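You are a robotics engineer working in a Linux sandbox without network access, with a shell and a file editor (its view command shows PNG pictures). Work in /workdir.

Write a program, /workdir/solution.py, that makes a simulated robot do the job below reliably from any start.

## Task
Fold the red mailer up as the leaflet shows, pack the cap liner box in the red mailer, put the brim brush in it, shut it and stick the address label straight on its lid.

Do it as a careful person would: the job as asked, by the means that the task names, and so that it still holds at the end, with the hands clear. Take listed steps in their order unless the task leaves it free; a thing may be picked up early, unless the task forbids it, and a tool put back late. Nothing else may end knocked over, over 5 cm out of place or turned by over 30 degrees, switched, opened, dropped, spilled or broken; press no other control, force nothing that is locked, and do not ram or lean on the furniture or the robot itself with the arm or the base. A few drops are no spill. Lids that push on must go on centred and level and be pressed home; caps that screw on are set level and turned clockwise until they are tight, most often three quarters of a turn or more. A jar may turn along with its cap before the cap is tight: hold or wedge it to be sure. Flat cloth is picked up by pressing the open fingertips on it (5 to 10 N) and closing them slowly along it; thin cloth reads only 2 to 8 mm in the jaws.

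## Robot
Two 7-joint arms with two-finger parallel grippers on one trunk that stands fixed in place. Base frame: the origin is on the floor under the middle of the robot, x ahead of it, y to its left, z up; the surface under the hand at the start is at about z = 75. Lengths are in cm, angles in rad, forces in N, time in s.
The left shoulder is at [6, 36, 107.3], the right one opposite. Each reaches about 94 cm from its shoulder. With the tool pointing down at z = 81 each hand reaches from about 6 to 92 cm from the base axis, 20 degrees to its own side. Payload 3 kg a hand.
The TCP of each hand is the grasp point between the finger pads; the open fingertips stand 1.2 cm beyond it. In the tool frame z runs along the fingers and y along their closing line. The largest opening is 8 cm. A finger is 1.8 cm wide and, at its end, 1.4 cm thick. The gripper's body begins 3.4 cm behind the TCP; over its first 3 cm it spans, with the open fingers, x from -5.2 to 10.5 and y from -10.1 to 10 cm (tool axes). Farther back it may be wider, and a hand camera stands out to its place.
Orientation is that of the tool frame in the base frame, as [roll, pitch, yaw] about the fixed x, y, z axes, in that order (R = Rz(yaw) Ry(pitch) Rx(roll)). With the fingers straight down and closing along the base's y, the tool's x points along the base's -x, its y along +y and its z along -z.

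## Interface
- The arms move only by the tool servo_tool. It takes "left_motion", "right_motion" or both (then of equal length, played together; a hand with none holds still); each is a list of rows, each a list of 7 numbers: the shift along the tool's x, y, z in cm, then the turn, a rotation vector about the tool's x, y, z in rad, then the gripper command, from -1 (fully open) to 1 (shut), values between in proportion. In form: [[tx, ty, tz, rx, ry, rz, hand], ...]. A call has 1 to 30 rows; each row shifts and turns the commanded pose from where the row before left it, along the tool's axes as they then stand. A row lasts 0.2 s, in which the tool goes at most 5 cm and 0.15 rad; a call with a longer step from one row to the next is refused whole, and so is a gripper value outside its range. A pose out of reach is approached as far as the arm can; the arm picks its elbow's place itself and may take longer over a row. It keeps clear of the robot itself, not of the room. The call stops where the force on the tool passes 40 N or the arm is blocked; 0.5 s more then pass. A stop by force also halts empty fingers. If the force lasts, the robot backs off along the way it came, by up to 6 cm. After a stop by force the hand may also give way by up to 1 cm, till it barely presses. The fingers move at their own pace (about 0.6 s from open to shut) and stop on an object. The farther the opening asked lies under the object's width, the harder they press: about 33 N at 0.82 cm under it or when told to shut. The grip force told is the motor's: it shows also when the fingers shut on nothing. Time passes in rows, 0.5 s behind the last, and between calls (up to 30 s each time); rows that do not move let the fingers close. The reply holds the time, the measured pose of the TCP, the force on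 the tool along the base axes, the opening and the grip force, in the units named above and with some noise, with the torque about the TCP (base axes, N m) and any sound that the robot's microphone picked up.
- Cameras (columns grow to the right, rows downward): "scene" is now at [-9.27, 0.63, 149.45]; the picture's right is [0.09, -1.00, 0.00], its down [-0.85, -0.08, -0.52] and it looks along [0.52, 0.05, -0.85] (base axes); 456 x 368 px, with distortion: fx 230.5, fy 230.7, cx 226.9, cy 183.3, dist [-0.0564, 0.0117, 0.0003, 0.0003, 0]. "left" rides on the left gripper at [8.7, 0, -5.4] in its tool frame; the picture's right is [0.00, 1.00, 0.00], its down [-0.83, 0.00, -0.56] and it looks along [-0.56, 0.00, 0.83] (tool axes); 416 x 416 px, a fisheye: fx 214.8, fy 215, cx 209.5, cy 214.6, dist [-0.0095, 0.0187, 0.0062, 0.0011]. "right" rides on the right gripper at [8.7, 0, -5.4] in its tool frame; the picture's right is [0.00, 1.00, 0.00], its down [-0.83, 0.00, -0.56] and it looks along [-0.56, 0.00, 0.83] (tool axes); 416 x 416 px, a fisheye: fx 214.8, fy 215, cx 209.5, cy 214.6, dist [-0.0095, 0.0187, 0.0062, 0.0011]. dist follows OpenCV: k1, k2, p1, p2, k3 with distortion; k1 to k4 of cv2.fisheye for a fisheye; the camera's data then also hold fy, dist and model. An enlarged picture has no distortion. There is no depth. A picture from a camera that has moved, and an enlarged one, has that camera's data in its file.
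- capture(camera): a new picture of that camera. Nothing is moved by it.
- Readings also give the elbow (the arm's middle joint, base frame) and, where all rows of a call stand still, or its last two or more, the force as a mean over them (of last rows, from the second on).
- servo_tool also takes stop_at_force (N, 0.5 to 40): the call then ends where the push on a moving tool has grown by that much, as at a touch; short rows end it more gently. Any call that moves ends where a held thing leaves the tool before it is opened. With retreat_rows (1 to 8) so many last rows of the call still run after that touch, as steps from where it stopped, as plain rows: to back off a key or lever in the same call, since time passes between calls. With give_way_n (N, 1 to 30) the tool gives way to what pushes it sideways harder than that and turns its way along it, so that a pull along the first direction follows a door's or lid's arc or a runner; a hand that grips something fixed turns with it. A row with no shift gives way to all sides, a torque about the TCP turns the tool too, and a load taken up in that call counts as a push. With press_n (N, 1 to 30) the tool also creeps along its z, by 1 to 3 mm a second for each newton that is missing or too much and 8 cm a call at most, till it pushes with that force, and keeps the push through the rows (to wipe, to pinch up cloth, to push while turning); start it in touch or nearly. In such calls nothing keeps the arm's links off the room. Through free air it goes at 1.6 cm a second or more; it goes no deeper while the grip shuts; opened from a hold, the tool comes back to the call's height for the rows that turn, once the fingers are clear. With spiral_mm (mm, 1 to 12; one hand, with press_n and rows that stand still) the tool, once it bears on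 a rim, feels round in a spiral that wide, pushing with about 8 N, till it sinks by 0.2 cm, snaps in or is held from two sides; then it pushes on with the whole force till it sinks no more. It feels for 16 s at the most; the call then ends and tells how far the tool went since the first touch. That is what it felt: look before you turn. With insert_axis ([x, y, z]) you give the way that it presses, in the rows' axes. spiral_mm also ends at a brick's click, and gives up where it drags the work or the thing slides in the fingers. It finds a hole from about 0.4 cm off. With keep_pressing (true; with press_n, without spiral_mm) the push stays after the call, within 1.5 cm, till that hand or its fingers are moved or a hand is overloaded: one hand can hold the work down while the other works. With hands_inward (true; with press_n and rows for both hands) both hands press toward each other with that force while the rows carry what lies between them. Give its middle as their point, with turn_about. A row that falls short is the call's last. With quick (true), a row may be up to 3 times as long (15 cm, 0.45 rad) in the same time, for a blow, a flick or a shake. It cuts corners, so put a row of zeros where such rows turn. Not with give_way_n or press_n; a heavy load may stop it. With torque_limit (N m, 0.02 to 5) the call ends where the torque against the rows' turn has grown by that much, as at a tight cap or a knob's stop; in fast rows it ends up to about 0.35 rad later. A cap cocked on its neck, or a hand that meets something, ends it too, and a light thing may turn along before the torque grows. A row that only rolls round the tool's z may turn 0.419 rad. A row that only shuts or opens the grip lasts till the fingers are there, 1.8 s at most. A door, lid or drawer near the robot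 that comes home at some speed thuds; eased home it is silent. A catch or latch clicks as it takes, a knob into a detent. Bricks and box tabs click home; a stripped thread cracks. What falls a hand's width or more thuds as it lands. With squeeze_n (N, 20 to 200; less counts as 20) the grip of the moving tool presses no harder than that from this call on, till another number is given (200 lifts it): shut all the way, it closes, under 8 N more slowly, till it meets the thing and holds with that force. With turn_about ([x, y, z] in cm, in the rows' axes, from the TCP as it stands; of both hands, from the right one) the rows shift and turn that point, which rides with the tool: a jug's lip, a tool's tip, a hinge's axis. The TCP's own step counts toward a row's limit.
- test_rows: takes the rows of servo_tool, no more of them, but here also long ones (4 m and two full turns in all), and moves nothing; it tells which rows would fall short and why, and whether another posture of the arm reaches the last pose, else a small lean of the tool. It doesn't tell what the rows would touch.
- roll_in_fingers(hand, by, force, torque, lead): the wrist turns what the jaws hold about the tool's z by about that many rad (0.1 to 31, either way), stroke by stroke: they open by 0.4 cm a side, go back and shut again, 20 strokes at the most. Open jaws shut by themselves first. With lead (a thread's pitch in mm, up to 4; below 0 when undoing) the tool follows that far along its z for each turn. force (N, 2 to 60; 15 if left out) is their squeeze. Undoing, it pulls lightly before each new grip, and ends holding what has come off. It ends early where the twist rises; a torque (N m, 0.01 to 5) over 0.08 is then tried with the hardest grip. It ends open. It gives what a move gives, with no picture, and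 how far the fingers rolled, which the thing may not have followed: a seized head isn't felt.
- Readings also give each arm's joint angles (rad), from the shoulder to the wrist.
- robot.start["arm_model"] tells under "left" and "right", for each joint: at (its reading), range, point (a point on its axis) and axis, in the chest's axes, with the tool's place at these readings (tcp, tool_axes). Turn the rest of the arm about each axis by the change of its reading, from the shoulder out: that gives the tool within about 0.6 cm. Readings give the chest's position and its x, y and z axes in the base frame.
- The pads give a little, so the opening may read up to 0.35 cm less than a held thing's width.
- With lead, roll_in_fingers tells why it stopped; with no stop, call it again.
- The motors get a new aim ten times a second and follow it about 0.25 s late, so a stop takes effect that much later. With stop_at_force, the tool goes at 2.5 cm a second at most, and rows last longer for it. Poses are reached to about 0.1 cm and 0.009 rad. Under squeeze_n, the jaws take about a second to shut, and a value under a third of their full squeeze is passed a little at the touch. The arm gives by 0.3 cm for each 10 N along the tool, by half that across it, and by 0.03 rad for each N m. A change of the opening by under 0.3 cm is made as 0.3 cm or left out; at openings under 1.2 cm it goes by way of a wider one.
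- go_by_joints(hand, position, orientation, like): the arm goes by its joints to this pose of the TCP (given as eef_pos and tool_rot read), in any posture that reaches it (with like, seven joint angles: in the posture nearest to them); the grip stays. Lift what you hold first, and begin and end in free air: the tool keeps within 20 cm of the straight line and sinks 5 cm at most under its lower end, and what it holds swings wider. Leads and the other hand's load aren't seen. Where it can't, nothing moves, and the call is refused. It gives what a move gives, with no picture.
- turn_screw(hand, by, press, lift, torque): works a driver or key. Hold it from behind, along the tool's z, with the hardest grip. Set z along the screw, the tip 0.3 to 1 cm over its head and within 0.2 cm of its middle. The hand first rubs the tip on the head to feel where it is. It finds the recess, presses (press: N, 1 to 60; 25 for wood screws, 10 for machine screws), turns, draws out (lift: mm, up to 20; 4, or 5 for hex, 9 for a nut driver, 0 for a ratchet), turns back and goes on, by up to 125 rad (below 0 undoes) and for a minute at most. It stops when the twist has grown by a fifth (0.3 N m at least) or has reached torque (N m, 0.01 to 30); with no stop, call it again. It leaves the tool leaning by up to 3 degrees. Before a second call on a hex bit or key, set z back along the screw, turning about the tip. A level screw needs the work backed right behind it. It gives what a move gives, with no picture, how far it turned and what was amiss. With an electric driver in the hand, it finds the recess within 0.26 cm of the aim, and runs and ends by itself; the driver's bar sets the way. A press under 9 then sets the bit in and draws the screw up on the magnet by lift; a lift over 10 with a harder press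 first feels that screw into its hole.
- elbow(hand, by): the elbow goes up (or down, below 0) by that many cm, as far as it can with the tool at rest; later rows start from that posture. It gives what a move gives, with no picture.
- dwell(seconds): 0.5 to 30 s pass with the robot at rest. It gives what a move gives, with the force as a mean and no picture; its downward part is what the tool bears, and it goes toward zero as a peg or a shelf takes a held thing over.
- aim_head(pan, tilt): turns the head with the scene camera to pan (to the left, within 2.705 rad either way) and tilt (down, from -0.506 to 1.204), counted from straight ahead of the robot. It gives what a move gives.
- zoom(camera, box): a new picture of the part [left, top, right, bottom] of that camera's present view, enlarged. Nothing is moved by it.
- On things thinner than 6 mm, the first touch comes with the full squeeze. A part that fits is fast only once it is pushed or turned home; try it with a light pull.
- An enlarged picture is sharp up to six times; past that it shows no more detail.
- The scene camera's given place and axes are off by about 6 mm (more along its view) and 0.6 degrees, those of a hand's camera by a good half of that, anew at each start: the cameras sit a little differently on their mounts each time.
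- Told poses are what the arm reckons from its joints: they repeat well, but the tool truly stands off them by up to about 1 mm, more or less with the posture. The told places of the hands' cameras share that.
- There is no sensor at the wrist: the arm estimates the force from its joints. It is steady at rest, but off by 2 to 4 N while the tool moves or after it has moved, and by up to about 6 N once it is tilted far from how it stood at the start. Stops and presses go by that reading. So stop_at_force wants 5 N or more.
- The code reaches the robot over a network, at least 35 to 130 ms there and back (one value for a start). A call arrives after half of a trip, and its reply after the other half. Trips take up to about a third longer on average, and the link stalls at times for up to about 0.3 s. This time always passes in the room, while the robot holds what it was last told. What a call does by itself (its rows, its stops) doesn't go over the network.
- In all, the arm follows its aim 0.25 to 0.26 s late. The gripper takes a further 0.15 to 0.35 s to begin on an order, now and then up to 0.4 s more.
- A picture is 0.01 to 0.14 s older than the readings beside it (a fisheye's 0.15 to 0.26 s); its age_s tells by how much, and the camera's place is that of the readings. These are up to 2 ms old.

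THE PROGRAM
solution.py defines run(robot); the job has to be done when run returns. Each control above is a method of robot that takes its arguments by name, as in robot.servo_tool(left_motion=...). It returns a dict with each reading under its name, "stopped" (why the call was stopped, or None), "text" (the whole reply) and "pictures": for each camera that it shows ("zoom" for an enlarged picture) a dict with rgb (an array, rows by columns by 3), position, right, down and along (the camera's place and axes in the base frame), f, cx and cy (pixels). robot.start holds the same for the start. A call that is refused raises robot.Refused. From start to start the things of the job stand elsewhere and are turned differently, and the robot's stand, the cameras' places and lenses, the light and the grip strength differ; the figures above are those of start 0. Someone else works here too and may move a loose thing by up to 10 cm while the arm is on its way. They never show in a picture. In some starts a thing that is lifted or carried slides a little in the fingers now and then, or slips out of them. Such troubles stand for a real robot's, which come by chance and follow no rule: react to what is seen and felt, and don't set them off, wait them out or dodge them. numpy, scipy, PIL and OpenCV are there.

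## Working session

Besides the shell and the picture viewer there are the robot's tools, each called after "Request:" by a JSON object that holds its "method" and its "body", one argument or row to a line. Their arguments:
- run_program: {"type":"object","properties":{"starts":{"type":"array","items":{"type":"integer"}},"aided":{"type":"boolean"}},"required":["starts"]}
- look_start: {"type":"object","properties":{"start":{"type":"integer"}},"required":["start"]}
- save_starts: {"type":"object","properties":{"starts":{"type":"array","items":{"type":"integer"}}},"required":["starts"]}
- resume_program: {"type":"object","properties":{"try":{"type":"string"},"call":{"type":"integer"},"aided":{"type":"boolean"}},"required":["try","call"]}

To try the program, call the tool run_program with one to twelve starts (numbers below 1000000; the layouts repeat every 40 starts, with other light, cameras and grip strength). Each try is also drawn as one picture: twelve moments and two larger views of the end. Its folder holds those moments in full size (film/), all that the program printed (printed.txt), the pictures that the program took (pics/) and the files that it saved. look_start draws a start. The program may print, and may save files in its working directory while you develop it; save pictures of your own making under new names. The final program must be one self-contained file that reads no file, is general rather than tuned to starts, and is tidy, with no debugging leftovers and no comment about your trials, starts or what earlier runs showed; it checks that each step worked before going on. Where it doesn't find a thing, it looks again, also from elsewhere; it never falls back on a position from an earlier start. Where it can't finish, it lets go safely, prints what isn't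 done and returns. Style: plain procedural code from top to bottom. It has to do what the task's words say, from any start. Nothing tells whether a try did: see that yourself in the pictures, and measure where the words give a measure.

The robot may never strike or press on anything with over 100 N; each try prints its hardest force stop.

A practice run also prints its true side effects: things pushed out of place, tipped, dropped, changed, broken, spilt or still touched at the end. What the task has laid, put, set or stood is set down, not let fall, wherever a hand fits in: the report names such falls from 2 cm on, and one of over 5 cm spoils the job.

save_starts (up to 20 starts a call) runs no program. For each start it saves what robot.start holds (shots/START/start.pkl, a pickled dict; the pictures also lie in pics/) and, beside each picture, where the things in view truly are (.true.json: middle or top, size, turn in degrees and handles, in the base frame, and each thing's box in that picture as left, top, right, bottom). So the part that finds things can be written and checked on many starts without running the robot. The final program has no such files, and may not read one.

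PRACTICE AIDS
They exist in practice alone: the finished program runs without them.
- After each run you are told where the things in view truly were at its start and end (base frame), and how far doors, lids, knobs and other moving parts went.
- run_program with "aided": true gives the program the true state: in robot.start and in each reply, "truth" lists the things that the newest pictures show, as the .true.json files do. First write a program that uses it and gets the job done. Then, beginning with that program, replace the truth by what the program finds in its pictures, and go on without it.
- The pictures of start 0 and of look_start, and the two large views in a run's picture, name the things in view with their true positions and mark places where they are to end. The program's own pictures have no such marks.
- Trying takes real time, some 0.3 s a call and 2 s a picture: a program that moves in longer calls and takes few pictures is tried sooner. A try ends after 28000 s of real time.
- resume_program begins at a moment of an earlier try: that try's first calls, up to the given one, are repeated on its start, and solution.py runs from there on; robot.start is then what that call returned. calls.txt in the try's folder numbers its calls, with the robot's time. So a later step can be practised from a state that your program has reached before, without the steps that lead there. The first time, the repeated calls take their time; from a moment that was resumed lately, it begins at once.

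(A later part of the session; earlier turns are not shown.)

```bash
cd /workdir; ls; ls dev; cat dev/lib.py
```

```text
__pycache__
callat
dev
last
m.png
pics
runs
shots
shots.jpg
solution.py
start0
dr
dry.py
e1.py
e10.py
e11.py
e2.py
e3.py
e4.py
e5.py
e6.py
e7.py
e8.py
e9.py
geo.py
lay0.png
lay1.png
lib.py
mk
ortho.png
reach.py
s1.py
sim.py
survey.py
t1.py
t2.py
t3.py
ts
v1.py
v2.py
v3.py
import time
import cv2
import numpy as np
from scipy.spatial.transform import Rotation as Rot
from PIL import Image

S = {}
class Halt(Exception): pass
SIDES = ("left", "right")

def unit(v):
    v = np.asarray(v, float)
    return v / np.linalg.norm(v)

def rot(axis, deg):
    return Rot.from_rotvec(unit(axis) * np.radians(deg)).as_matrix()

def pose(p, R):
    T = np.eye(4); T[:3, :3] = R; T[:3, 3] = p
    return T

def axes(z, y):
    z = unit(z); y = np.asarray(y, float); y = unit(y - z * (y @ z))
    return np.column_stack([np.cross(y, z), y, z])

def note(r):
    S["last"] = r
    for line in r.get("text", "").split("\n"):
        if "click" in line or "thud" in line or "crack" in line: say("  >>", line[:100])
    for h in SIDES:
        if h + "_eef_pos" in r:
            S[h] = pose(r[h + "_eef_pos"], Rot.from_euler("xyz", r[h + "_tool_rot"]).as_matrix())
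    for t in r.get("truth", []) or []:
        S.setdefault("truth", {})[t["name"]] = t
    return r

def begin(robot):
    S["robot"] = robot
    note(robot.start)
    S["cmd"] = {h: S[h].copy() for h in SIDES}
    S["grip"] = {h: float(np.clip(1 - robot.start[h + "_width"] / 4, -1, 1)) if robot.start[h + "_gripper_force"] < 10 else 1.0 for h in SIDES}

def between(A, B, s):
    w = Rot.from_matrix(A[:3, :3].T @ B[:3, :3]).as_rotvec()
    return pose(A[:3, 3] + s * (B[:3, 3] - A[:3, 3]), A[:3, :3] @ Rot.from_rotvec(w * s).as_matrix())

def gap(A, B):
    return np.linalg.norm(A[:3, 3] - B[:3, 3]), Rot.from_matrix(A[:3, :3].T @ B[:3, :3]).magnitude()

def row(A, B, g):
    D = np.linalg.inv(A) @ B
    return [*map(float, D[:3, 3]), *map(float, Rot.from_matrix(D[:3, :3]).as_rotvec()), float(g)]

def move(left=None, right=None, step=3.0, turn=0.13, lgrip=None, rgrip=None, **kw):
    """ways: a pose, or a list of poses or (pose, opening) pairs"""
    ways = {}
    for h, w, g in (("left", left, lgrip), ("right", right, rgrip)):
        if g is not None:
            S["grip"][h] = 1 - g / 4
            if w is None: w = S["cmd"][h]
        if w is not None:
            w = w if isinstance(w, list) else [w]
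            ways[h] = []; g = S["grip"][h]
            for p in w:
                if isinstance(p, tuple): p, g = p[0], 1 - p[1] / 4
                ways[h].append((p, g))
    n = max(len(w) for w in ways.values())
    at = {h: (S['cmd'][h], S['grip'][h]) for h in ways}
    track = {h: [] for h in ways}
    for i in range(n):
        to = {h: w[min(i, len(w) - 1)] for h, w in ways.items()}
        k = max(max(int(np.ceil(max(gap(at[h][0], to[h][0])[0] / step, gap(at[h][0], to[h][0])[1] / turn) - 1e-6)) for h in ways), 1)
        for h in ways:
            track[h] += [(between(at[h][0], to[h][0], (j + 1) / k), at[h][1] + (to[h][1] - at[h][1]) * (j + 1) / k) for j in range(k)]
        at = to
    total = len(next(iter(track.values())))
    for i in range(0, total, 30):
        args = {}
        for h in ways:
            seq = [(S['cmd'][h], 0)] + track[h][i:i + 30]
            S['cmd'][h], S['grip'][h] = seq[-1]
            args[h + "_motion"] = [row(a[0], b[0], np.clip(b[1], -1, 1)) for a, b in zip(seq, seq[1:])]
        r = note(S["robot"].servo_tool(**args, **kw))
        for h in ways:
            odd = [k for k in r if k.startswith(h + " hand")]
            for k in odd: say("  !!", k, r[k][:90])
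            e, a = gap(S[h], S["cmd"][h]); f = np.linalg.norm(r[h + "_wrist_force"])
            drift = e > 0.14 + 0.033 * f or a > 0.02 + 0.004 * f
            if drift and not r["stopped"]: say(f"  drift {h} {fmt(S[h][:3,3]-S['cmd'][h][:3,3])} {a:.3f} f{f:.0f} t={r['time']}")
            if r["stopped"] or odd or drift or "press_n" in kw or "give_way_n" in kw:
                S["cmd"][h] = S[h].copy()
        if r["stopped"]:
            say("  stopped:", r["stopped"][:75])
            if "stop_at_force" not in kw and not S.get("goon") and "held thing" not in r["stopped"]: log("STOP"); raise Halt
            break
    return r

def jump(h, T, like=None):
    kw = {} if like is None else {"like": list(map(float, like))}
    r = note(S["robot"].go_by_joints(hand=h, position=T[:3, 3].tolist(), orientation=Rot.from_matrix(T[:3, :3]).as_euler("xyz").tolist(), **kw))
    S["cmd"][h] = T.copy()
    return r

def snap(cam, box=None):
    if box is None:
        return note(S["robot"].capture(camera=cam))["pictures"][cam]
    return note(S["robot"].zoom(camera=cam, box=[int(b) for b in box]))["pictures"]["zoom"]

def project(pic, P):
    P = np.asarray(P, float) - np.asarray(pic["position"])
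    x, y, z = P @ np.asarray(pic["right"]), P @ np.asarray(pic["down"]), P @ np.asarray(pic["along"])
    if pic.get("model") == "fisheye":
        r = np.hypot(x, y) + 1e-9
        t = np.arctan2(r, z); k = pic["dist"]
        d = t * (1 + k[0] * t**2 + k[1] * t**4 + k[2] * t**6 + k[3] * t**8)
        u, v = d * x / r, d * y / r
    else:
        z = np.maximum(z, 1e-3)
        u, v = x / z, y / z
        if "dist" in pic:
            k1, k2, p1, p2, k3 = pic["dist"]
            q = np.minimum(u * u + v * v, 4)
            s = 1 + k1 * q + k2 * q * q + k3 * q**3
            u, v = u * s + 2 * p1 * u * v + p2 * (q + 2 * u * u), v * s + p1 * (q + 2 * v * v) + 2 * p2 * u * v
    return np.stack([pic["f"] * u + pic["cx"], pic.get("fy", pic["f"]) * v + pic["cy"]], -1)

def flat(pic, F, x0, x1, y0, y1, res, z=0.0):
    X, Y = np.meshgrid(np.arange(x0, x1, res), np.arange(y1, y0, -res))
    P = np.stack([X, Y, np.full_like(X, z)], -1) @ F[:3, :3].T + F[:3, 3]
    uv = project(pic, P).astype(np.float32)
    return cv2.remap(np.ascontiguousarray(pic["rgb"]), uv[..., 0], uv[..., 1], cv2.INTER_LINEAR)

def zoom_at(cam, pic, P, half):
    u, v = project(pic, P)
    H, W = pic["rgb"].shape[:2]
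    u = np.clip(u, half, W - half); v = np.clip(v, half, H - half)
    return snap(cam, [u - half, v - half, u + half, v + half])

def true_frame():
    m = S["truth"]["red mailer"]
    return pose([m["centre"][0], m["centre"][1], 75.0], rot([0, 0, 1], m["yaw"]))

DOWN = axes([0, 0, -1], [0, 1, 0])
def save(name, im):
    Image.fromarray(np.ascontiguousarray(im)).save(name)
def fmt(v, n=2):
    return np.round(np.asarray(v, float), n).tolist()

SHORT = {"front wall":"F","back wall":"B","lid":"lid","tuck flap":"tuck","left lid wing":"Lw","right lid wing":"Rw",
 "left front ear":"LFe","right front ear":"RFe","left back ear":"LBe","right back ear":"RBe","left outer wall":"Lo","left wall top":"Lt",
 "left inner wall":"Li","right outer wall":"Ro","right wall top":"Rt","right inner wall":"Ri"}
def angles():
    t = {x["name"]: x for x in S["last"].get("truth", []) or []}
    s = " ".join(f"{v}={t['red mailer '+k]['now']:.0f}" for k, v in SHORT.items() if "red mailer " + k in t and abs(t['red mailer '+k]['now'])>=0.5)
    m = t.get("red mailer")
    return (f"@{m['centre']} {m['yaw']} t{m.get('tilt')} " if m else "") + s
def log(tag, hands=SIDES):
    r = S["last"]; Fi = np.linalg.inv(S["F"])
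    s = f"[{tag}] t={r.get('time')} "
    for h in hands:
        if h + "_eef_pos" in r:
            tip = Fi @ S[h] @ [0, 0, 1.2, 1]
            s += f"{h[0].upper()} tip{fmt(tip[:3])} f{fmt(Fi[:3,:3] @ r[h + '_wrist_force'],1)} w{r[h+'_width']} "+(f"q{fmt(r[h+'_joint angles'],1)} " if S.get('q') and h+'_joint angles' in r else '')
    for k in r:
        if "reach" in k or "sound" in k or "heard" in k: s += f" <{k}: {r[k]}>"
    say(s + angles())
FILM = []
def shot(tag, P=(0, 3, 3), half=32, cam="scene"):
    if cam == "scene" and "scenepic" in S: pic = S["scenepic"]
    else:
        pic = snap(cam)
        if cam == "scene": S["scenepic"] = pic
    z = zoom_at(cam, pic, (S["F"] @ [*P, 1])[:3], half) if half else pic
    im = cv2.resize(np.ascontiguousarray(z["rgb"]), (456, 373))
    im = np.clip(im * (110 / np.median(im)), 0, 255).astype(np.uint8)
    cv2.putText(im, tag, (4, 16), 0, 0.55, (255, 255, 0), 1, cv2.LINE_AA)
    FILM.append(im)
    say(f"   shot {tag}: {angles()}")
    n = min(4, len(FILM)); ims = FILM + [np.zeros_like(im)] * (-len(FILM) % n)
    save("shots.jpg", np.vstack([np.hstack(ims[i:i + n]) for i in range(0, len(ims), n)]))
def tool(tip, z, y):
    """tool pose from the fingertips' place and the tool axes in the mailer's frame"""
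    R = axes(z, y)
    return S["F"] @ pose(np.asarray(tip, float) - 1.2 * R[:, 2], R)

def say(*a):
    with open("log.txt", "a") as f: print(*a, file=f)
def hold(h, n=8):
    r = move(**{h: [S["cmd"][h]] * 6}, press_n=n, keep_pressing=True)
    return r
def C(h): return S["cmd"][h]
def low(R):
    """how far the shut fingers' lowest corner lies below the middle of their tips (R: tool axes, z up)"""
    return 0.75 * abs(R[2, 0]) + 1.35 * abs(R[2, 1])
def ang(n): return S['truth']['red mailer '+n]['now']
def press_pose(x,y,z,ya,depth,w=0):
    R=axes(z,ya); l=0.75*abs(R[2,0])+(w/2+1.35)*abs(R[2,1])
    return tool([x,y,0.3+l-depth],z,ya)
def sind(a): return np.sin(np.radians(a))
def cosd(a): return np.cos(np.radians(a))
def up(T,d):
    T=T.copy(); T[2,3]+=d; return T
def along(T,d):
    T=T.copy(); T[:3,3]+=d*T[:3,2]; return T
def shift(T,v):
    T=T.copy(); T[:3,3]+=S['F'][:3,:3]@np.array(v,float); return T
def lift_off(h,d=8):
    move(**{h:[up(C(h),0.4),up(C(h),0.9),up(C(h),1.8),up(C(h),d)]})
def drag_to(h,x,y):
    F0=true_frame(); F1=pose([x,y,75],rot([0,0,1],-90))
    S['F']=F0; P=lambda d: press_pose(0,3,[0,0,-1],[-1,0,0],d)
    move(**{h:[P(-8),P(-0.7)]}); move(**{h:[P(0.2)]},step=0.3); move(**{h:[C(h)]*2},press_n=15); log('drag0',[h])
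    T=C(h).copy(); S['F']=F1; G=P(0); G[2,3]=T[2,3]; move(**{h:G},step=0.6,turn=0.05,press_n=15); log('drag1',[h])
    lift_off(h)
def W(a,r,x,off=0,t=None):  # tool along a front wall at angle a, tips r from the hinge; camera to the right
    t=90-a if t is None else t
    zz=np.array([0,sind(t),-cosd(t)]); u=np.array([0,cosd(t),sind(t)])
    return tool(np.array([x,-4.9-r*cosd(a),0.15+r*sind(a)])+off*u,zz,-u)
def crease(a0,top,r,x):
    def Q(a,t,w): return W(a,r,x,0,t),w
    way=[(W(a,r,x),0) for a in np.linspace(a0,125,8)]
    for s in np.linspace(0,1,8)[1:]:
        a=125+(top-125)*s; t=-35+30*s; g=a-90+t
        w=0.5+(6.1-r)*sind(g)+1.0*s
        T=shift(W(a,r,x,w/2,t),0.15*np.array([0,-sind(a),-cosd(a)]))
        way.append((T,w))
    move(right=way+[way[-1]]*5,step=1); log(f'crease{top}',['right'])
    out=[(shift(W(a,r+(top-a)*0.03,x,w/2+0.5,-5),0.15*np.array([0,-sind(a),-cosd(a)])),w+1) for a in np.linspace(top,top-50,6)]
    move(right=out+[up(out[-1][0],5)],step=0.7); log('rel',['right'])
def repinch(r,x):
    S['F']=true_frame(); a=ang('front wall')
    move(right=[W(a,8.5,x),W(a,r,x)],rgrip=3); move(right=[C('right')]*2,rgrip=0); log('pinch',['right'])
    return a

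def run(robot):
    begin(robot)
    try: main()
    except Halt: pass
def chain(tag, h='left'):
    a, b, c = (ang(f'{h} {n}') for n in ('outer wall', 'wall top', 'inner wall')); r = S['last']; Fi = np.linalg.inv(S['F'])
    p = np.array([8.32, 0.15]) + sum(l*np.array([cosd(t), sind(t)]) for l, t in ((6.11, a), (0.67, a+b), (6.05, a+b+c)))
    m = S['truth']['red mailer']
    say(f"[{tag}] t={r['time']} o{a} t{b} i{c} sum{a+b+c:.1f} end{fmt(p)} tip{fmt((Fi @ S[h] @ [0,0,1.2,1])[:3])} f{fmt(Fi[:3,:3] @ r[h+'_wrist_force'],0)} w{r[h+'_width']} g{r[h+'_gripper_force']} F{ang('front wall')} B{ang('back wall')} z{m['centre'][2]} tl{m.get('tilt')}")
```

```bash
cd /workdir; wc dev/s1.py; cat dev/s1.py; echo ------; cat dev/e11.py; cat mk last callat ts 2>/dev/null; cat dev/mk dev/ts 2>/dev/null
```

```text
  324  3213 22881 dev/s1.py

def travel(h, T, w, lift=6, via=()):
    """over to T by way of a height, turning with the camera outward"""
    A = C(h); z = max(A[2, 3], T[2, 3]) + lift
    way = [up(A, z - A[2, 3]), *via]
    if gap(A, T)[1] > 1.9:
        s = 1 if h == 'left' else -1
        way.append(pose([*((A[:2, 3] + T[:2, 3]) / 2), z], axes([0, 0, -1], [s, 0, 0])))
    move(**{h: [(p, w) for p in way + [up(T, z - T[2, 3]), T]]}, step=4.5, turn=0.148)
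def press(h, x, y, lean, w, depth=0.8):
    s = 1 if h == 'right' else -1
    H = lambda d: press_pose(x, y, [-lean*s, 0, -1], [0, -s, 0], d)
    travel(h, H(-0.6), w, 3); move(**{h: H(depth)}, step=0.3); log('hold', [h])
def front():
    S['F']=true_frame()
    def at(a):
        w=np.interp(a,[0,30,60],[5.6,3.6,1.6])
        return along(W(a,6.1,5.5,w/2-0.15,30),np.interp(a,[30,60],[2.0,2.5])),w
    out=shift(at(0)[0],[0,-2.5,0])
    press('left', -6, 4.3, 0.3, 8, 0.7)
    move(right=[up(out,8),out],rgrip=5.6); move(right=[out,at(-3)])
    move(right=[at(b) for b in range(0,66,5)],step=1)
    move(right=[(W(62,3.6,5.5),1.6)]); move(right=[W(62,3.6,5.5)]*2,rgrip=0); log('pinch', ['right'])
def pitched(T, p):
    H = S['F'] @ pose([0, 4.9, 0.15], np.eye(3))
    return H @ pose([0, 0, 0], rot([1, 0, 0], -p)) @ np.linalg.inv(H) @ T
def lean(T, t):
    """turned about the closing axis through the fingertips, wrist going toward the camera's side"""
    return T @ pose([0, 0, 1.2], rot([0, 1, 0], -t)) @ pose([0, 0, -1.2], np.eye(3))
def swing(top):
    lift_off('left', 2.5); press('left', -10, 16.2, 0.36, 1.5, 0.65)
    P = lambda p: pitched(W(max(62 - p, 20), 3.6, 5.5), p)
    way = [P(p) for p in np.linspace(0, top, 13)]
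    move(right=way + [way[-1]], step=1.5); log('swing')
    move(right=[P(p) for p in np.linspace(top, 0.55*top, 6)], step=1.5); log('swung', [])
    lift_off('left', 3); move(left=[shift(C('left'), [-5, 0, 16]), tool([-17, 18, 24], [0, 0, -1], [0, 1, 0])], step=4)
    move(right=[P(p) for p in np.linspace(0.55*top, 0, 7)], step=1.5); log('down', ['right'])
    move(right=[W(b, 3.6, 5.5) for b in np.linspace(62, 108, 6)], step=1.5); log('Ftop', ['right']); move(right=[W(b, 3.6, 5.5) for b in np.linspace(108, 60, 6)], step=1.5)
    move(right=[C('right')]*2, rgrip=3); move(right=along(C('right'), -5)); log('let go', [])
def post(y, z, cam, lean=0, x=1.5):
    """long axis along X; (y,z) is the leading lower edge; cam=+1: camera to the rear, pushing to the front"""
    zz = np.array([0, -cam*sind(lean), -cosd(lean)]); xx = np.array([0, cam*cosd(lean), -sind(lean)])
    return tool(np.array([x, y, z]) + 0.85*xx, zz, np.cross(zz, xx))
def on_wall(a, r, s, lean=0):
    """s=-1 front, +1 back"""
    give = np.interp(a, [100, 140], [0, 0.15])
    return post(s*(4.9 + r*cosd(a) + 0.15*sind(a)), 0.15 + r*sind(a) - 0.15*cosd(a) - give, s, lean)
def crease_front(top):
    way = [post(-11, 3.6, -1), post(-8, 4.4, -1), post(-6, 5.5, -1)] + [on_wall(a, np.interp(a, [90, 130, 157], [5.5, 5, 5]), -1) for a in np.linspace(90, top, 10)]
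    travel('left', way[0], 7, 0, [shift(way[0], [-8, -1, 8])])
    move(left=way + [way[-1]], step=1); log('F'); wait(6)
    move(left=way[:2:-1] + [post(-8, 5.5, -1), post(-8, 14, -1, 0, -6)], step=1.5); log('Frel', [])
    move(left=[tool([-14, 5, 20], [0, 0, -1], [0, 1, 0])], step=4)
def wait(t): note(S['robot'].dwell(seconds=t))
def crease_back(top):
    arc = lambda a: post(4.9 + 18.5*cosd(a), 18.5*sind(a), 1, np.interp(a, [20, 60, 100, 135], [12, 20, 20, 0]), -0.5)
    way = [arc(a) for a in np.linspace(30, top, 14)]
    start = post(24.3, 9.3, 1, 12, -0.5)
    move(left=[shift(start, [-8, 0, 13]), shift(start, [0, 0, 8]), start], lgrip=7, step=4, turn=0.148); log('behind', [])
    move(left=way, step=3); log('B', ['left']); wait(4); log('dwelt', ['left'])
    move(left=way[:5:-1] + [post(14, 18, 1, 20, -0.5), post(15, 25, 1, 5, -4)], step=3); log('Brel', [])
    move(left=tool([-16, 5, 24], [0, 0, -1], [0, 1, 0]), step=4)
def at_front(s, a, r=4.1):
    t = 90 - a; T = tool([5*s, -4.9 - r*cosd(a), 0.15 + r*sind(a)], [0, sind(t), -cosd(t)], [0, -s*cosd(t), -s*sind(t)])
    return lean(T, 25)
def grab_front(h, a, to=88, down=0.2):
    s = 1 if h == 'right' else -1
    travel(h, at_front(s, a, 8), 3.5, 3); move(**{h: at_front(s, a)}); move(**{h: [(C(h), 0)]*3})
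    move(**{h: [at_front(s, b) for b in np.linspace(a, to, 3)] + [up(at_front(s, to), -down)]}, step=1); log('grab', [h])
def let_go(h):
    move(**{h: [(C(h), 3)]}); move(**{h: along(C(h), -5)})
def finger(s, tip, t, az, w):
    """the inner finger's end at tip; tool leaning out to side s by t, turned toward the front by az, camera on the low side"""
    d = np.array([s*cosd(az), -sind(az), 0]); across = np.array([s*sind(az), cosd(az), 0])
    return tool(tip + across*(w/2 + 0.7), -d*sind(t) - [0, 0, cosd(t)], [d[1], -d[0], 0]), w
def ears(h, B, F=88, top=128):
    s = 1 if h == 'right' else -1
    def at(a, e, r, z, W):   # e=+1 back ear, -1 front ear
        g = np.interp(a, [0, 90], [1.1, 1.15])
        return rot([1, 0, 0], e*(W - 90)) @ [s*(8 + r*cosd(a) + g*sind(a)), e*(g*cosd(a) - r*sind(a)), z] + [0, e*4.9, 0.15]
    A = np.linspace(-12, top, 11); I = lambda a, v: np.interp(a, [-12, 5, 20, 35, 50, 70, 100, 130], v)
    way = [finger(s, at(a, -1, 3.3, 3.2, F), 5, 90, 4) for a in A]
    travel(h, shift(way[0][0], [2*s, 0, 0]), 4, 4)
    move(**{h: way}, step=1.5); log('front ear', [h]); wait(3)
    move(**{h: [way[-2], way[-3], way[-4], shift(way[-5][0], [3*s, 0, 1])]}, step=1.5); log('rel', [])
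    way = [finger(s, at(a, 1, I(a, [3.8, 3.8, 3.8, 3.7, 3.5, 3.3, 3.3, 3.3]), I(a, [4, 4, 4, 4, 3.9, 3.7, 3.4, 3.2]), B), I(a, [40, 39, 36, 33, 29, 25, 22, 20]), I(a, [33, 50, 62, 75, 85, 90, 90, 90]), 8) for a in A]
    move(**{h: [(shift(way[0][0], [3.5*s, -5, 1.5]), 8), shift(way[0][0], [3.5*s, 0, 0.5])]}, step=3)
    move(**{h: way[:5]}, step=1.5); log('ear45', [h])
    move(**{h: way[5:]}, step=1.5); log('back ear', [h]); wait(3)
    move(**{h: [way[-2], way[-3], way[-4], shift(way[-5][0], [4*s, -1, 1])]}, step=1.5); log('rel', [])
def jaw(s, x, z, w, t=0, y=-1.2, f=1):
    """closing along X, camera to the front, leaning out by t; (x, z): the pad's end of the inner (f=1) or outer (f=-1) finger"""
    u = np.array([s*cosd(t), 0, -sind(t)])
    return tool(np.array([s*x, y, z]) + f*u*w/2, [-s*sind(t), 0, -cosd(t)], -s*u), w
def raise_side(h, lift=5.5):
    s = 1 if h == 'right' else -1; o = 'right' if h == 'left' else 'left'
    P = lambda x, z, t=40, w=8: jaw(s, x, z, w, t, -1.2, -1)
    travel(h, P(23, 4)[0], 8, 4); held = C(o).copy()
    move(**{h: [P(23, 1.25)], o: up(held, lift)}, step=1.2); log('lifted')
    move(**{h: [P(19.9, 1.25)]}, step=1.5); move(**{o: held}, step=1); log('under', [h])
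    def Q(a):
        t = np.interp(a, [45, 88], [40, 8]); c = np.interp(a, [12, 45, 70], [1.5, 1.5, 2.2])
        return P(8.32 + 12.75*cosd(a) - c*sind(t), 0.15 + 12.75*sind(a) - c*cosd(t), t, np.interp(a, [45, 88], [8, 4]))
    move(**{h: [Q(a) for a in np.linspace(12, 44, 5)] + [Q(a) for a in np.linspace(52, 84, 5)]}, step=2); log('raised', [h])
def hold_side(h):
    s = 1 if h == 'right' else -1
    move(**{h: [jaw(s, 9.3, 10.6, 3, 0, -1.2, -1)]}); move(**{h: [jaw(s, 9.2, 10.6, 0, 0, -1.2, -1)]*3}); log('held', [h])
def grab_tuck(h):
    s = 1 if h == 'right' else -1; P = lambda y, z, w, t=0: (tool([3.5*s, y, z], [0, sind(t), -cosd(t)], [0, -s*cosd(t), -s*sind(t)]), w)
    move(**{h: [(shift(C(h), [8*s, 0, 14]), 8), P(10, 24, 8), P(10, 17.5, 8), P(5.5, 18.3, 3), P(4.2, 18.4, 1)]}, step=3); move(**{h: [P(4.2, 18.4, 0, 4)]*3}); move(**{h: up(C(h), -0.1)}); log('tuck', [h])
def roll(h):
    s = 1 if h == 'right' else -1; P = lambda x, z, t=0: jaw(s, x, z, 8, t)
    move(**{h: [jaw(s, 10, 10.6, 3, 5, f=-1), jaw(s, 12, 10.5, 5, 15, f=-1), jaw(s, 16, 11.5, 5, 10, f=-1), jaw(s, 21.5, 11.5, 8, 10)]}, step=2.5); log('rest', [])
    move(**{h: [P(21.5, 6.5, 15), P(18, 7, 15), P(15, 8.3, 10), P(12, 9, 5), P(9, 9.3), P(7, 9.0)]}, step=1.5); log('up', [h])
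    move(**{h: [P(5.5, 8.2), P(4.8, 6.5)]}, step=1); log('over', [h])
    P = lambda x, z, w: jaw(s, x, z, w)
    move(**{h: [P(4.6, 5, 7), P(5, 3.6, 5)]}, step=0.7); log('down', [h])
    move(**{h: [P(6, 2.9, 3), P(7, 2.6, 1.7), P(7.3, 2.4, 1.3)]}, step=0.3); log('close', [h])
    move(**{h: [P(7.3, 1.7, 1.3)]}, step=0.3); log('palm', [h])
def click(h):
    s = 1 if h == 'right' else -1; P = lambda x, z, w: jaw(s, x, z, w)
    move(**{h: [P(7.3, 1.1, 1.3)]*2}, step=0.3); log('press', [h])
    move(**{h: [P(7.65, 1.1, 0.7)]*3}, step=0.3); log('shut', [h])
    move(**{h: [P(7.3, 2.5, 1.4)]}, step=0.5); log('ease', [h])
    move(**{h: [P(6, 2.6, 4), P(6, 12, 4)]}); log('open', [])
def part1():
    front(); swing(104)
def part2():
    S['F'] = true_frame(); press('right', 14.5, 0, 0.36, 7, 0.75); crease_front(139); crease_back(145); lift_off('right', 3)
def part3():
    S['F'] = true_frame(); grab_front('right', ang('front wall')); S['F'] = true_frame(); ears('left', ang('back wall'))
def part4():
    raise_side('left'); hold_side('left'); let_go('right'); log('free', []); grab_tuck('right'); roll('left')
    move(right=[(C('right'), 4)]); move(right=[up(C('right'), 5), shift(C('right'), [8, -10, 2])]); log('untucked', [])
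    grab_front('right', 80, 91, 0); click('left')
def drag_to(h,x,y,d=0.7):
    F0=true_frame(); F1=pose([x,y,75],rot([0,0,1],-90))
    S['F']=F0; P=lambda d: press_pose(0,3,[0,0,-1],[-1,0,0],d)
    move(**{h:[P(-8),P(-0.7)]}); move(**{h:[P(d)]},step=0.3); log('drag0',[h])
    S['F']=F1; move(**{h:P(d)},step=0.8,turn=0.05); log('drag1',[h])
    lift_off(h,3)
def drag_to(h,x,y,d=0.7):
    for i in range(5):
        F0=true_frame(); F1=pose([x,y,75],rot([0,0,1],-90))
        if gap(F0,F1)[0]<0.7 and gap(F0,F1)[1]<0.05: break
        S['F']=F0; P=lambda d: press_pose(0,2,[0,0,-1],[0,1,0],d)
        move(**{h:[P(-5),P(-0.7)]}); move(**{h:[P(d)]},step=0.3)
        S['F']=F1; S['goon']=1; r=move(**{h:P(d)},step=0.8,turn=0.05); log('drag',[h]); S['goon']=0
        if r['stopped']: say(r['text'][:600])
        lift_off(h,3)
def carry(h, x, y, yaw=-90):
    F1 = pose([x, y, 75], rot([0, 0, 1], yaw)); G = F1 @ np.linalg.inv(S['F']) @ C(h)
    move(**{h: [up(C(h), 0.8), up(G, 0.8), G]}, step=1.5); S['F'] = F1; log('carried', [h])
def part2():
    S['F'] = true_frame(); press('right', 17.5, 0, 0.36, 7, 0.75); crease_front(139); crease_back(153); lift_off('right', 3)
def part3():
    S['F'] = true_frame(); grab_front('right', ang('front wall'), 90); S['F'] = true_frame(); carry('right', 52, S['F'][1, 3]); S['F'] = true_frame(); ears('left', ang('back wall'), 90)
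def part4():
    raise_side('left'); roll('left'); click('left')
def set_jaws(h, w):
    S['grip'][h] = 1 - w/4; move(**{h: [C(h)]*3})
def click(h, tries=((1.02, 1.4), (0.97, 1.4), (1.06, 1.3), (1.0, 1.2))):
    s = 1 if h == 'right' else -1; Q = lambda z, w: (jaw(s, 7.75, z, 0)[0], w)
    move(**{h: [Q(2.5, 2.5), Q(2.3, 1.7)]}, step=0.4)
    for w, z in tries:
        move(**{h: [Q(2.2, 1.7)]*2}); set_jaws(h, w); chain(f'w{w}', h)
        r = move(**{h: [Q(z, w)]*4}, step=0.2); chain('  press', h)
        move(**{h: [Q(2.2, w)]}, step=0.3)
        if 'click' in r['text']: return True
def roll(h):
    s = 1 if h == 'right' else -1; P = lambda x, z, t=0: jaw(s, x, z, 8, t)
    move(**{h: [jaw(s, 10, 10.6, 3, 5, f=-1), jaw(s, 12, 10.5, 5, 15, f=-1), jaw(s, 16, 11.5, 5, 10, f=-1), jaw(s, 21.5, 11.5, 8, 10)]}, step=2.5); log('rest', [])
    move(**{h: [P(21.5, 6.5, 15), P(18, 7, 15), P(15, 8.3, 10), P(12, 9, 5), P(9, 9.3), P(7, 9.0)]}, step=1.5); log('up', [h])
    move(**{h: [P(5.5, 8.2), P(4.8, 6.5)]}, step=1); log('over', [h])
    move(**{h: [jaw(s, 4.6, 5, 7), jaw(s, 5, 3.6, 5), jaw(s, 6.3, 2.9, 2.7)]}, step=0.7); log('down', [h])
def click(h, z=1.55):
    s = 1 if h == 'right' else -1; Q = lambda z, w: (jaw(s, 7.75, z, 0)[0], w)
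    move(**{h: [Q(2.5, 2.5), Q(2.3, 1.3), Q(2.3, 1.3)]}, step=0.4); chain('near', h)
    move(**{h: [Q(z, 1.3)]}, step=0.15); chain('palm', h)
    for i in range(3):
        for w in (0.6, 1.3):
            S['grip'][h] = 1 - w/4; r = move(**{h: [C(h)]*3}); chain(f'w{w}', h)
            if 'click' in r['text']: return True
def click(h):
    s = 1 if h == 'right' else -1; Q = lambda z, w: (jaw(s, 7.75, z, 0)[0], w); heard = False
    move(**{h: [Q(2.5, 2.5), Q(2.4, 1.3)]}, step=0.4)
    for light, hard in ((1.7, 1.4), (1.8, 1.3), (1.55, 1.2), (1.7, 1.2)):
        move(**{h: [Q(2.3, 1.3), Q(light, 1.3)]}, step=0.15); chain('palm', h)
        S['grip'][h] = 1; r = move(**{h: [C(h)]*3}); chain('shut', h); heard |= 'click' in r['text']
        S['grip'][h] = 1 - 1.3/4; r = move(**{h: [C(h)]*2}); heard |= 'click' in r['text']
        r = move(**{h: [Q(hard, 1.3)]*3}, step=0.15); chain('press', h); heard |= 'click' in r['text']
        if heard: break
    move(**{h: [Q(2.3, 1.3), Q(2.6, 3.5), Q(9, 3.5)]}, step=1.5); chain('open', h)
    return heard
def push_back():
    T = lambda y, z, w: (tool([4, y, z], [0, 0, -1], [0, -1, 0]), w)
    move(right=[(shift(C('right'), [6, 0, 18]), 8), T(10.5, 24, 8), T(10.5, 17.5, 8)], step=3)
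    move(right=[T(5, 18, 4), T(2.1, 18, 4)], step=1); log('pushed', [])
def second():
    S['F'] = true_frame(); grab_front('left', 89, 89, 0); carry('left', 52, 22); S['F'] = true_frame(); ears('right', 89, 89)
    raise_side('right', 3); roll('right'); click('right'); let_go('left')
def at_tuck(s, B, lid, r=3.0):
    d = lambda a: np.array([0, cosd(a), sind(a)]); p = np.array([3.5*s, 4.9, 0.15]) + 6.1*d(B) + (9.46 + r)*d(B + lid)
    return lean(tool(p + [0.7*s, 0, 0], -d(B + lid), s*d(B + lid + 90)), 25)
def hold_tuck(h, B, lid):
    s = 1 if h == 'right' else -1; T = at_tuck(s, B, lid)
    A = C(h); move(**{h: [(up(A, 5), 7), shift(up(A, 26 + 75 - A[2, 3]), [3*s, 0, 0]), along(T, -6), T]}, step=4, turn=0.148); move(**{h: [(T, 0)]*4}); log('tuck', [h])
def rolled(T, s, a):
    H = S['F'] @ pose([8.3*s, 0, 0], np.eye(3))
    return H @ pose([0, 0, 0], rot([0, 1, 0], s*a)) @ np.linalg.inv(H) @ T
def raise_side(h):
    s = 1 if h == 'right' else -1; o = 'right' if h == 'left' else 'left'
    P = lambda x, z, t=40, w=8: jaw(s, x, z, w, t, -1.5, -1)
    travel(h, P(23, 4)[0], 8, 4); held = C(o).copy()
    move(**{h: [P(23, 1.25)], o: rolled(held, -s, 6.5)}, step=1.2); log('lifted')
    move(**{h: [P(19.9, 1.25)]}, step=1.5); move(**{o: held}, step=1); log('under', [h])
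    def Q(a):
        t = np.interp(a, [45, 88], [40, 8]); c = np.interp(a, [12, 45, 70], [1.5, 1.5, 2.2])
        return P(8.32 + 12.75*cosd(a) - c*sind(t), 0.15 + 12.75*sind(a) - c*cosd(t), t, np.interp(a, [45, 88], [8, 4]))
    move(**{h: [Q(a) for a in np.linspace(12, 44, 5)] + [Q(a) for a in np.linspace(52, 84, 5)]}, step=2); log('raised', [h])
def jaw(s, x, z, w, t=0, y=-1.5, f=1):
    u = np.array([s*cosd(t), 0, -sind(t)])
    return tool(np.array([s*x, y, z]) + f*u*w/2, [-s*sind(t), 0, -cosd(t)], -s*u), w
def drop_tuck(h):
    s = 1 if h == 'right' else -1
    move(**{h: [(C(h), 6)]}); move(**{h: [along(C(h), -5), tool([20*s, -2, 25], [0, 0, -1], [0, -s, 0])]}, step=4)
def first():
    ears('left', ang('back wall'), ang('front wall')); move(left=up(C('left'), 3)); lift_off('right', 3); S['F'] = true_frame()
    B, lid = ang('back wall'), ang('lid'); hold_tuck('right', B, lid); raise_side('left'); roll('left')
    move(right=at_tuck(1, 89.5, lid + 1), step=1); log('pushed'); ok = click('left'); drop_tuck('right')
def second():
    move(left=[jaw(-1, 6, 3, 3.5)]); move(left=[(C('left'), 0)]*3); S['F'] = true_frame(); carry('left', 52, 21); S['F'] = true_frame(); ears('right', 89, 89)
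    move(left=[(C('left'), 3.5)]); hold_tuck('left', ang('back wall'), ang('lid')); raise_side('right'); roll('right'); click('right'); drop_tuck('left')
def other(h): return 'right' if h == 'left' else 'left'
def park(h, z=20):
    s = 1 if h == 'right' else -1
    move(**{h: [up(C(h), 4), tool([20*s, -6, z], [0, 0, -1], [0, -s, 0])]}, step=4, turn=0.148)
def all_ears():
    for h in SIDES:
        S['F'] = true_frame(); grab_front(other(h), ang('front wall'), 90); S['F'] = true_frame()
        if h == 'left': carry('right', 52, S['F'][1, 3]); S['F'] = true_frame()
        ears(h, ang('back wall'), 90); park(h); let_go(other(h)); park(other(h))
def wall(h):
    o = other(h); s = 1 if h == 'right' else -1
    S['F'] = true_frame(); B, lid = ang('back wall'), ang('lid'); hold_tuck(o, B, lid)
    if h == 'right': carry(o, 52, 22); S['F'] = true_frame()
    raise_side(h); roll(h)
    if h == 'left': move(right=at_tuck(1, 89.5, lid + 1), step=1); log('pushed')
    ok = click(h); park(h); drop_tuck(o)
def chain(tag, h='left'):
    a, b, c = (ang(f'{h} {n}') for n in ('outer wall', 'wall top', 'inner wall')); r = S['last']; Fi = np.linalg.inv(S['F'])
    p = np.array([8.32, 0.15]) + sum(l*np.array([cosd(t), sind(t)]) for l, t in ((6.11, a), (0.67, a+b), (6.05, a+b+c)))
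    say(f"[{tag}] t={r['time']} {fmt([a,b,c],1)} end{fmt(p)} tip{fmt((Fi @ S[h] @ [0,0,1.2,1])[:3])} f{fmt(Fi[:3,:3] @ r[h+'_wrist_force'],0)} w{r[h+'_width']} F{ang('front wall'):.1f} B{ang('back wall'):.1f}")
def finger(s, tip, t, az, w, out=0):
    """the inner finger's end at tip; tool leaning out to side s by t, turned toward the front by az, camera on the low side"""
    d = np.array([s*cosd(az), -sind(az), 0]); across = np.array([s*sind(az), cosd(az), 0]); R = rot([0, 1, 0], s*out)
    return tool(tip + R @ across*(w/2 + 0.7), R @ (-d*sind(t) - [0, 0, cosd(t)]), R @ [d[1], -d[0], 0]), w
def ears(h, B, F=88, top=145, dwell=10):
    s = 1 if h == 'right' else -1
    def at(a, e, r, z, W):   # e=+1 back ear, -1 front ear
        g = np.interp(a, [0, 90], [1.1, 1.15])
        return rot([1, 0, 0], e*(W - 90)) @ [s*(8 + r*cosd(a) + g*sind(a)), e*(g*cosd(a) - r*sind(a)), z] + [0, e*4.9, 0.15]
    A = np.linspace(-12, top, 12); I = lambda a, v: np.interp(a, [-12, 5, 20, 35, 50, 70, 100, 130], v)
    way = [finger(s, at(a, -1, 3.3, 3.2, F), 5, 90, 8, 10) for a in A]
    travel(h, shift(way[0][0], [2*s, 0, 0]), 8, 4)
    move(**{h: way}, step=1.5); log('front ear', [h]); wait(dwell)
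    move(**{h: [way[-2], way[-3], way[-4], way[-5], shift(way[-6][0], [3*s, 0, 1])]}, step=1.5); log('rel', [])
    way = [finger(s, at(a, 1, I(a, [3.8, 3.8, 3.8, 3.7, 3.5, 3.3, 3.3, 3.3]), I(a, [4, 4, 4, 4, 3.9, 3.7, 3.4, 3.2]), B), I(a, [40, 39, 36, 33, 29, 25, 22, 20]), I(a, [33, 50, 62, 75, 85, 90, 90, 90]), 8, I(a, [0, 0, 0, 0, 0, 5, 10, 10])) for a in A]
    move(**{h: [(shift(way[0][0], [3.5*s, -5, 1.5]), 8), shift(way[0][0], [3.5*s, 0, 0.5])]}, step=3); log('ear0', [h])
    move(**{h: way[:5]}, step=1.5); log('ear45', [h])
    move(**{h: way[5:]}, step=1.5); log('back ear', [h]); wait(dwell)
    move(**{h: [way[-2], way[-3], way[-4], way[-5], shift(way[-6][0], [4*s, -1, 1])]}, step=1.5); log('rel', [])
def second():
    S['F'] = true_frame(); move(left=[jaw(-1, 6, 2.6, 3.5)]); move(left=[jaw(-1, 7.5, 2.6, 0)]*4); carry('left', 52, 23); move(left=up(C('left'), -0.2))
    S['F'] = true_frame(); ears('right', 88.5, 88.5); park('right')
    move(left=[(C('left'), 3.5)]); hold_tuck('left', ang('back wall'), ang('lid')); raise_side('right'); roll('right'); click('right'); park('right'); drop_tuck('left')
def ears(h, B, F=90, top=146, dwell=4):
    s = 1 if h == 'right' else -1
    def at(a, e, r, z, W):   # e=+1 back ear, -1 front ear
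        g = np.interp(a, [0, 90], [1.1, 1.15])
        return rot([1, 0, 0], e*(W - 90)) @ [s*(8 + r*cosd(a) + g*sind(a)), e*(g*cosd(a) - r*sind(a)), z] + [0, e*4.9, 0.15]
    A = np.linspace(-12, top, 12); I = lambda a, v: np.interp(a, [-12, 5, 20, 35, 50, 70, 100, 130], v)
    way = [finger(s, at(a, -1, 3.3, 3.2, F), 5, 90, 8) for a in A]
    travel(h, shift(way[0][0], [2*s, 0, 0]), 8, 4)
    move(**{h: way}, step=1.5); log('front ear', [h]); wait(dwell)
    move(**{h: way[-2:-6:-1] + [shift(way[-6][0], [3*s, 0, 1])]}, step=1.5); log('rel', [])
    way = [finger(s, at(a, 1, I(a, [3.8, 3.8, 3.8, 3.7, 3.5, 3.3, 3.3, 3.3]), I(a, [4, 4, 4, 4, 3.9, 3.7, 3.4, 3.2]), B), I(a, [40, 39, 36, 33, 29, 25, 22, 20]), I(a, [33, 50, 62, 75, 85, 90, 90, 90]), 8) for a in A]
    move(**{h: [(shift(way[0][0], [3.5*s, -5, 1.5]), 8), shift(way[0][0], [3.5*s, 0, 0.5])]}, step=3); log('ear0', [h])
    move(**{h: way[:5]}, step=1.5); log('ear45', [h])
    move(**{h: way[5:]}, step=1.5); log('back ear', [h]); wait(dwell)
    move(**{h: way[-2:-6:-1] + [shift(way[-6][0], [4*s, -1, 1])]}, step=1.5); log('rel', [])
def raise_side(h, top, lift=5.5):
    s = 1 if h == 'right' else -1; o = other(h)
    P = lambda x, z, t=40, w=8: jaw(s, x, z, w, t, -1.2, -1)
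    travel(h, P(23, 4)[0], 8, 3); held = C(o).copy()
    move(**{h: [P(23, 1.25)], o: up(held, lift)}, step=1.2); log('lifted')
    move(**{h: [P(19.9, 1.25)]}, step=1.5); move(**{o: held}, step=1); log('under', [h])
    def Q(a):
        t = np.interp(a, [45, 88], [40, 8]); c = np.interp(a, [12, 45, 70], [1.5, 1.5, 2.2])
        return P(8.32 + 12.75*cosd(a) - c*sind(t), 0.15 + 12.75*sind(a) - c*cosd(t), t, np.interp(a, [45, 88], [8, 4]))
    move(**{h: [Q(a) for a in np.linspace(12, top, 9)]}, step=2); log('raised', [h])
    move(**{h: [Q(a) for a in np.linspace(top, 45, 4)] + [Q(30), (shift(Q(22)[0], [3*s, 0, 0]), 8)]}, step=2.5); log('rest', [])
def roll(h):
    s = 1 if h == 'right' else -1; P = lambda x, z, t=0: jaw(s, x, z, 8, t)
    travel(h, P(23.5, 4.6, 15)[0], 8, 2)
    move(**{h: [P(19.5, 5.3, 15), P(17.5, 7, 15), P(15, 8.3, 10), P(12, 9, 5), P(9, 9.3), P(7, 9.0)]}, step=1.5); log('up', [h])
    move(**{h: [P(5.5, 8.2), P(4.8, 6.5)]}, step=1); log('over', [h])
    move(**{h: [jaw(s, 4.6, 5, 7), jaw(s, 5, 3.6, 5), jaw(s, 5.8, 3.2, 3.6)]}, step=0.7); log('cage', [h])
def jaw(s, x, z, w, t=0, y=-1.2, f=1):
    u = np.array([s*cosd(t), 0, -sind(t)])
    return tool(np.array([s*x, y, z]) + f*u*w/2, [-s*sind(t), 0, -cosd(t)], -s*u), w
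def push_back():
    T = lambda y, z, w: (tool([4, y, z], [0, 0, -1], [0, -1, 0]), w)
    move(right=[(shift(C('right'), [6, 0, 18]), 8), T(10.5, 24, 8), T(10.5, 17.5, 8)], step=3)
    move(right=[T(5, 18, 4), T(2.1, 18, 4)], step=1); log('pushed', [])
def walls(XR, XL, done=0):
    for h, at in (('right', XR), ('left', XL))[done:]:
        S['F'] = true_frame(); grab_front(other(h), ang('front wall'), 90); S['F'] = true_frame(); carry(other(h), *at); S['F'] = true_frame()
        ears(h, ang('back wall')); raise_side(h, 70)
        if h == 'right': park(h); let_go('left'); park('left')
    roll('left'); let_go('right'); S['F'] = true_frame(); push_back(); S['F'] = true_frame(); click('left')
    move(right=[(shift(C('right'),[0,2.5,0]),8), shift(C('right'),[0,2.5,6]), tool([22,-4,24],[0,0,-1],[0,-1,0])], step=3)
    S['F'] = true_frame(); hold_tuck('left', ang('back wall'), ang('lid')); carry('left', XL[0], XR[1]); S['F'] = true_frame()
    roll('right'); click('right'); park('right'); drop_tuck('left')
------
def main():
    S['F']=true_frame(); move(left=up(C('left'), -0.2))
    S['F'] = true_frame(); ears('right', 88.5, 88.5); park('right'); shot('ears')
    move(left=[(C('left'), 3.5)]); hold_tuck('left', ang('back wall'), ang('lid')); raise_side('right')
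    if ang('right outer wall')<50: return
    roll('right'); click('right'); park('right'); drop_tuck('left'); shot('two')
#!/bin/bash
d=$(ls -d /workdir/runs/* | tail -${1:-1} | head -1); echo $d; cat $d/log.txt; cp $d/shots.jpg /workdir/shots.jpg 2>/dev/null; tail -1 $d/calls.txt | cut -c1-40; date +%T
#!/bin/bash
# callat RUN TIME...
d=$(ls -d /workdir/runs/$1*); shift; for t in "$@"; do grep " $t s " $d/calls.txt | cut -c1-40; done
#!/bin/bash
cd /workdir/dev; cat lib.py "$@" > ../solution.py; python3 -m py_compile ../solution.py
python3 ${1:-t1.py} $2 | sed 's/ t=[0-9.]*//; s/ w[0-9.]* @/ @/' | sed -E "s,[RL][+-]p*:(tuck)=[0-9]*,,g" | grep -v '^ *$'
```

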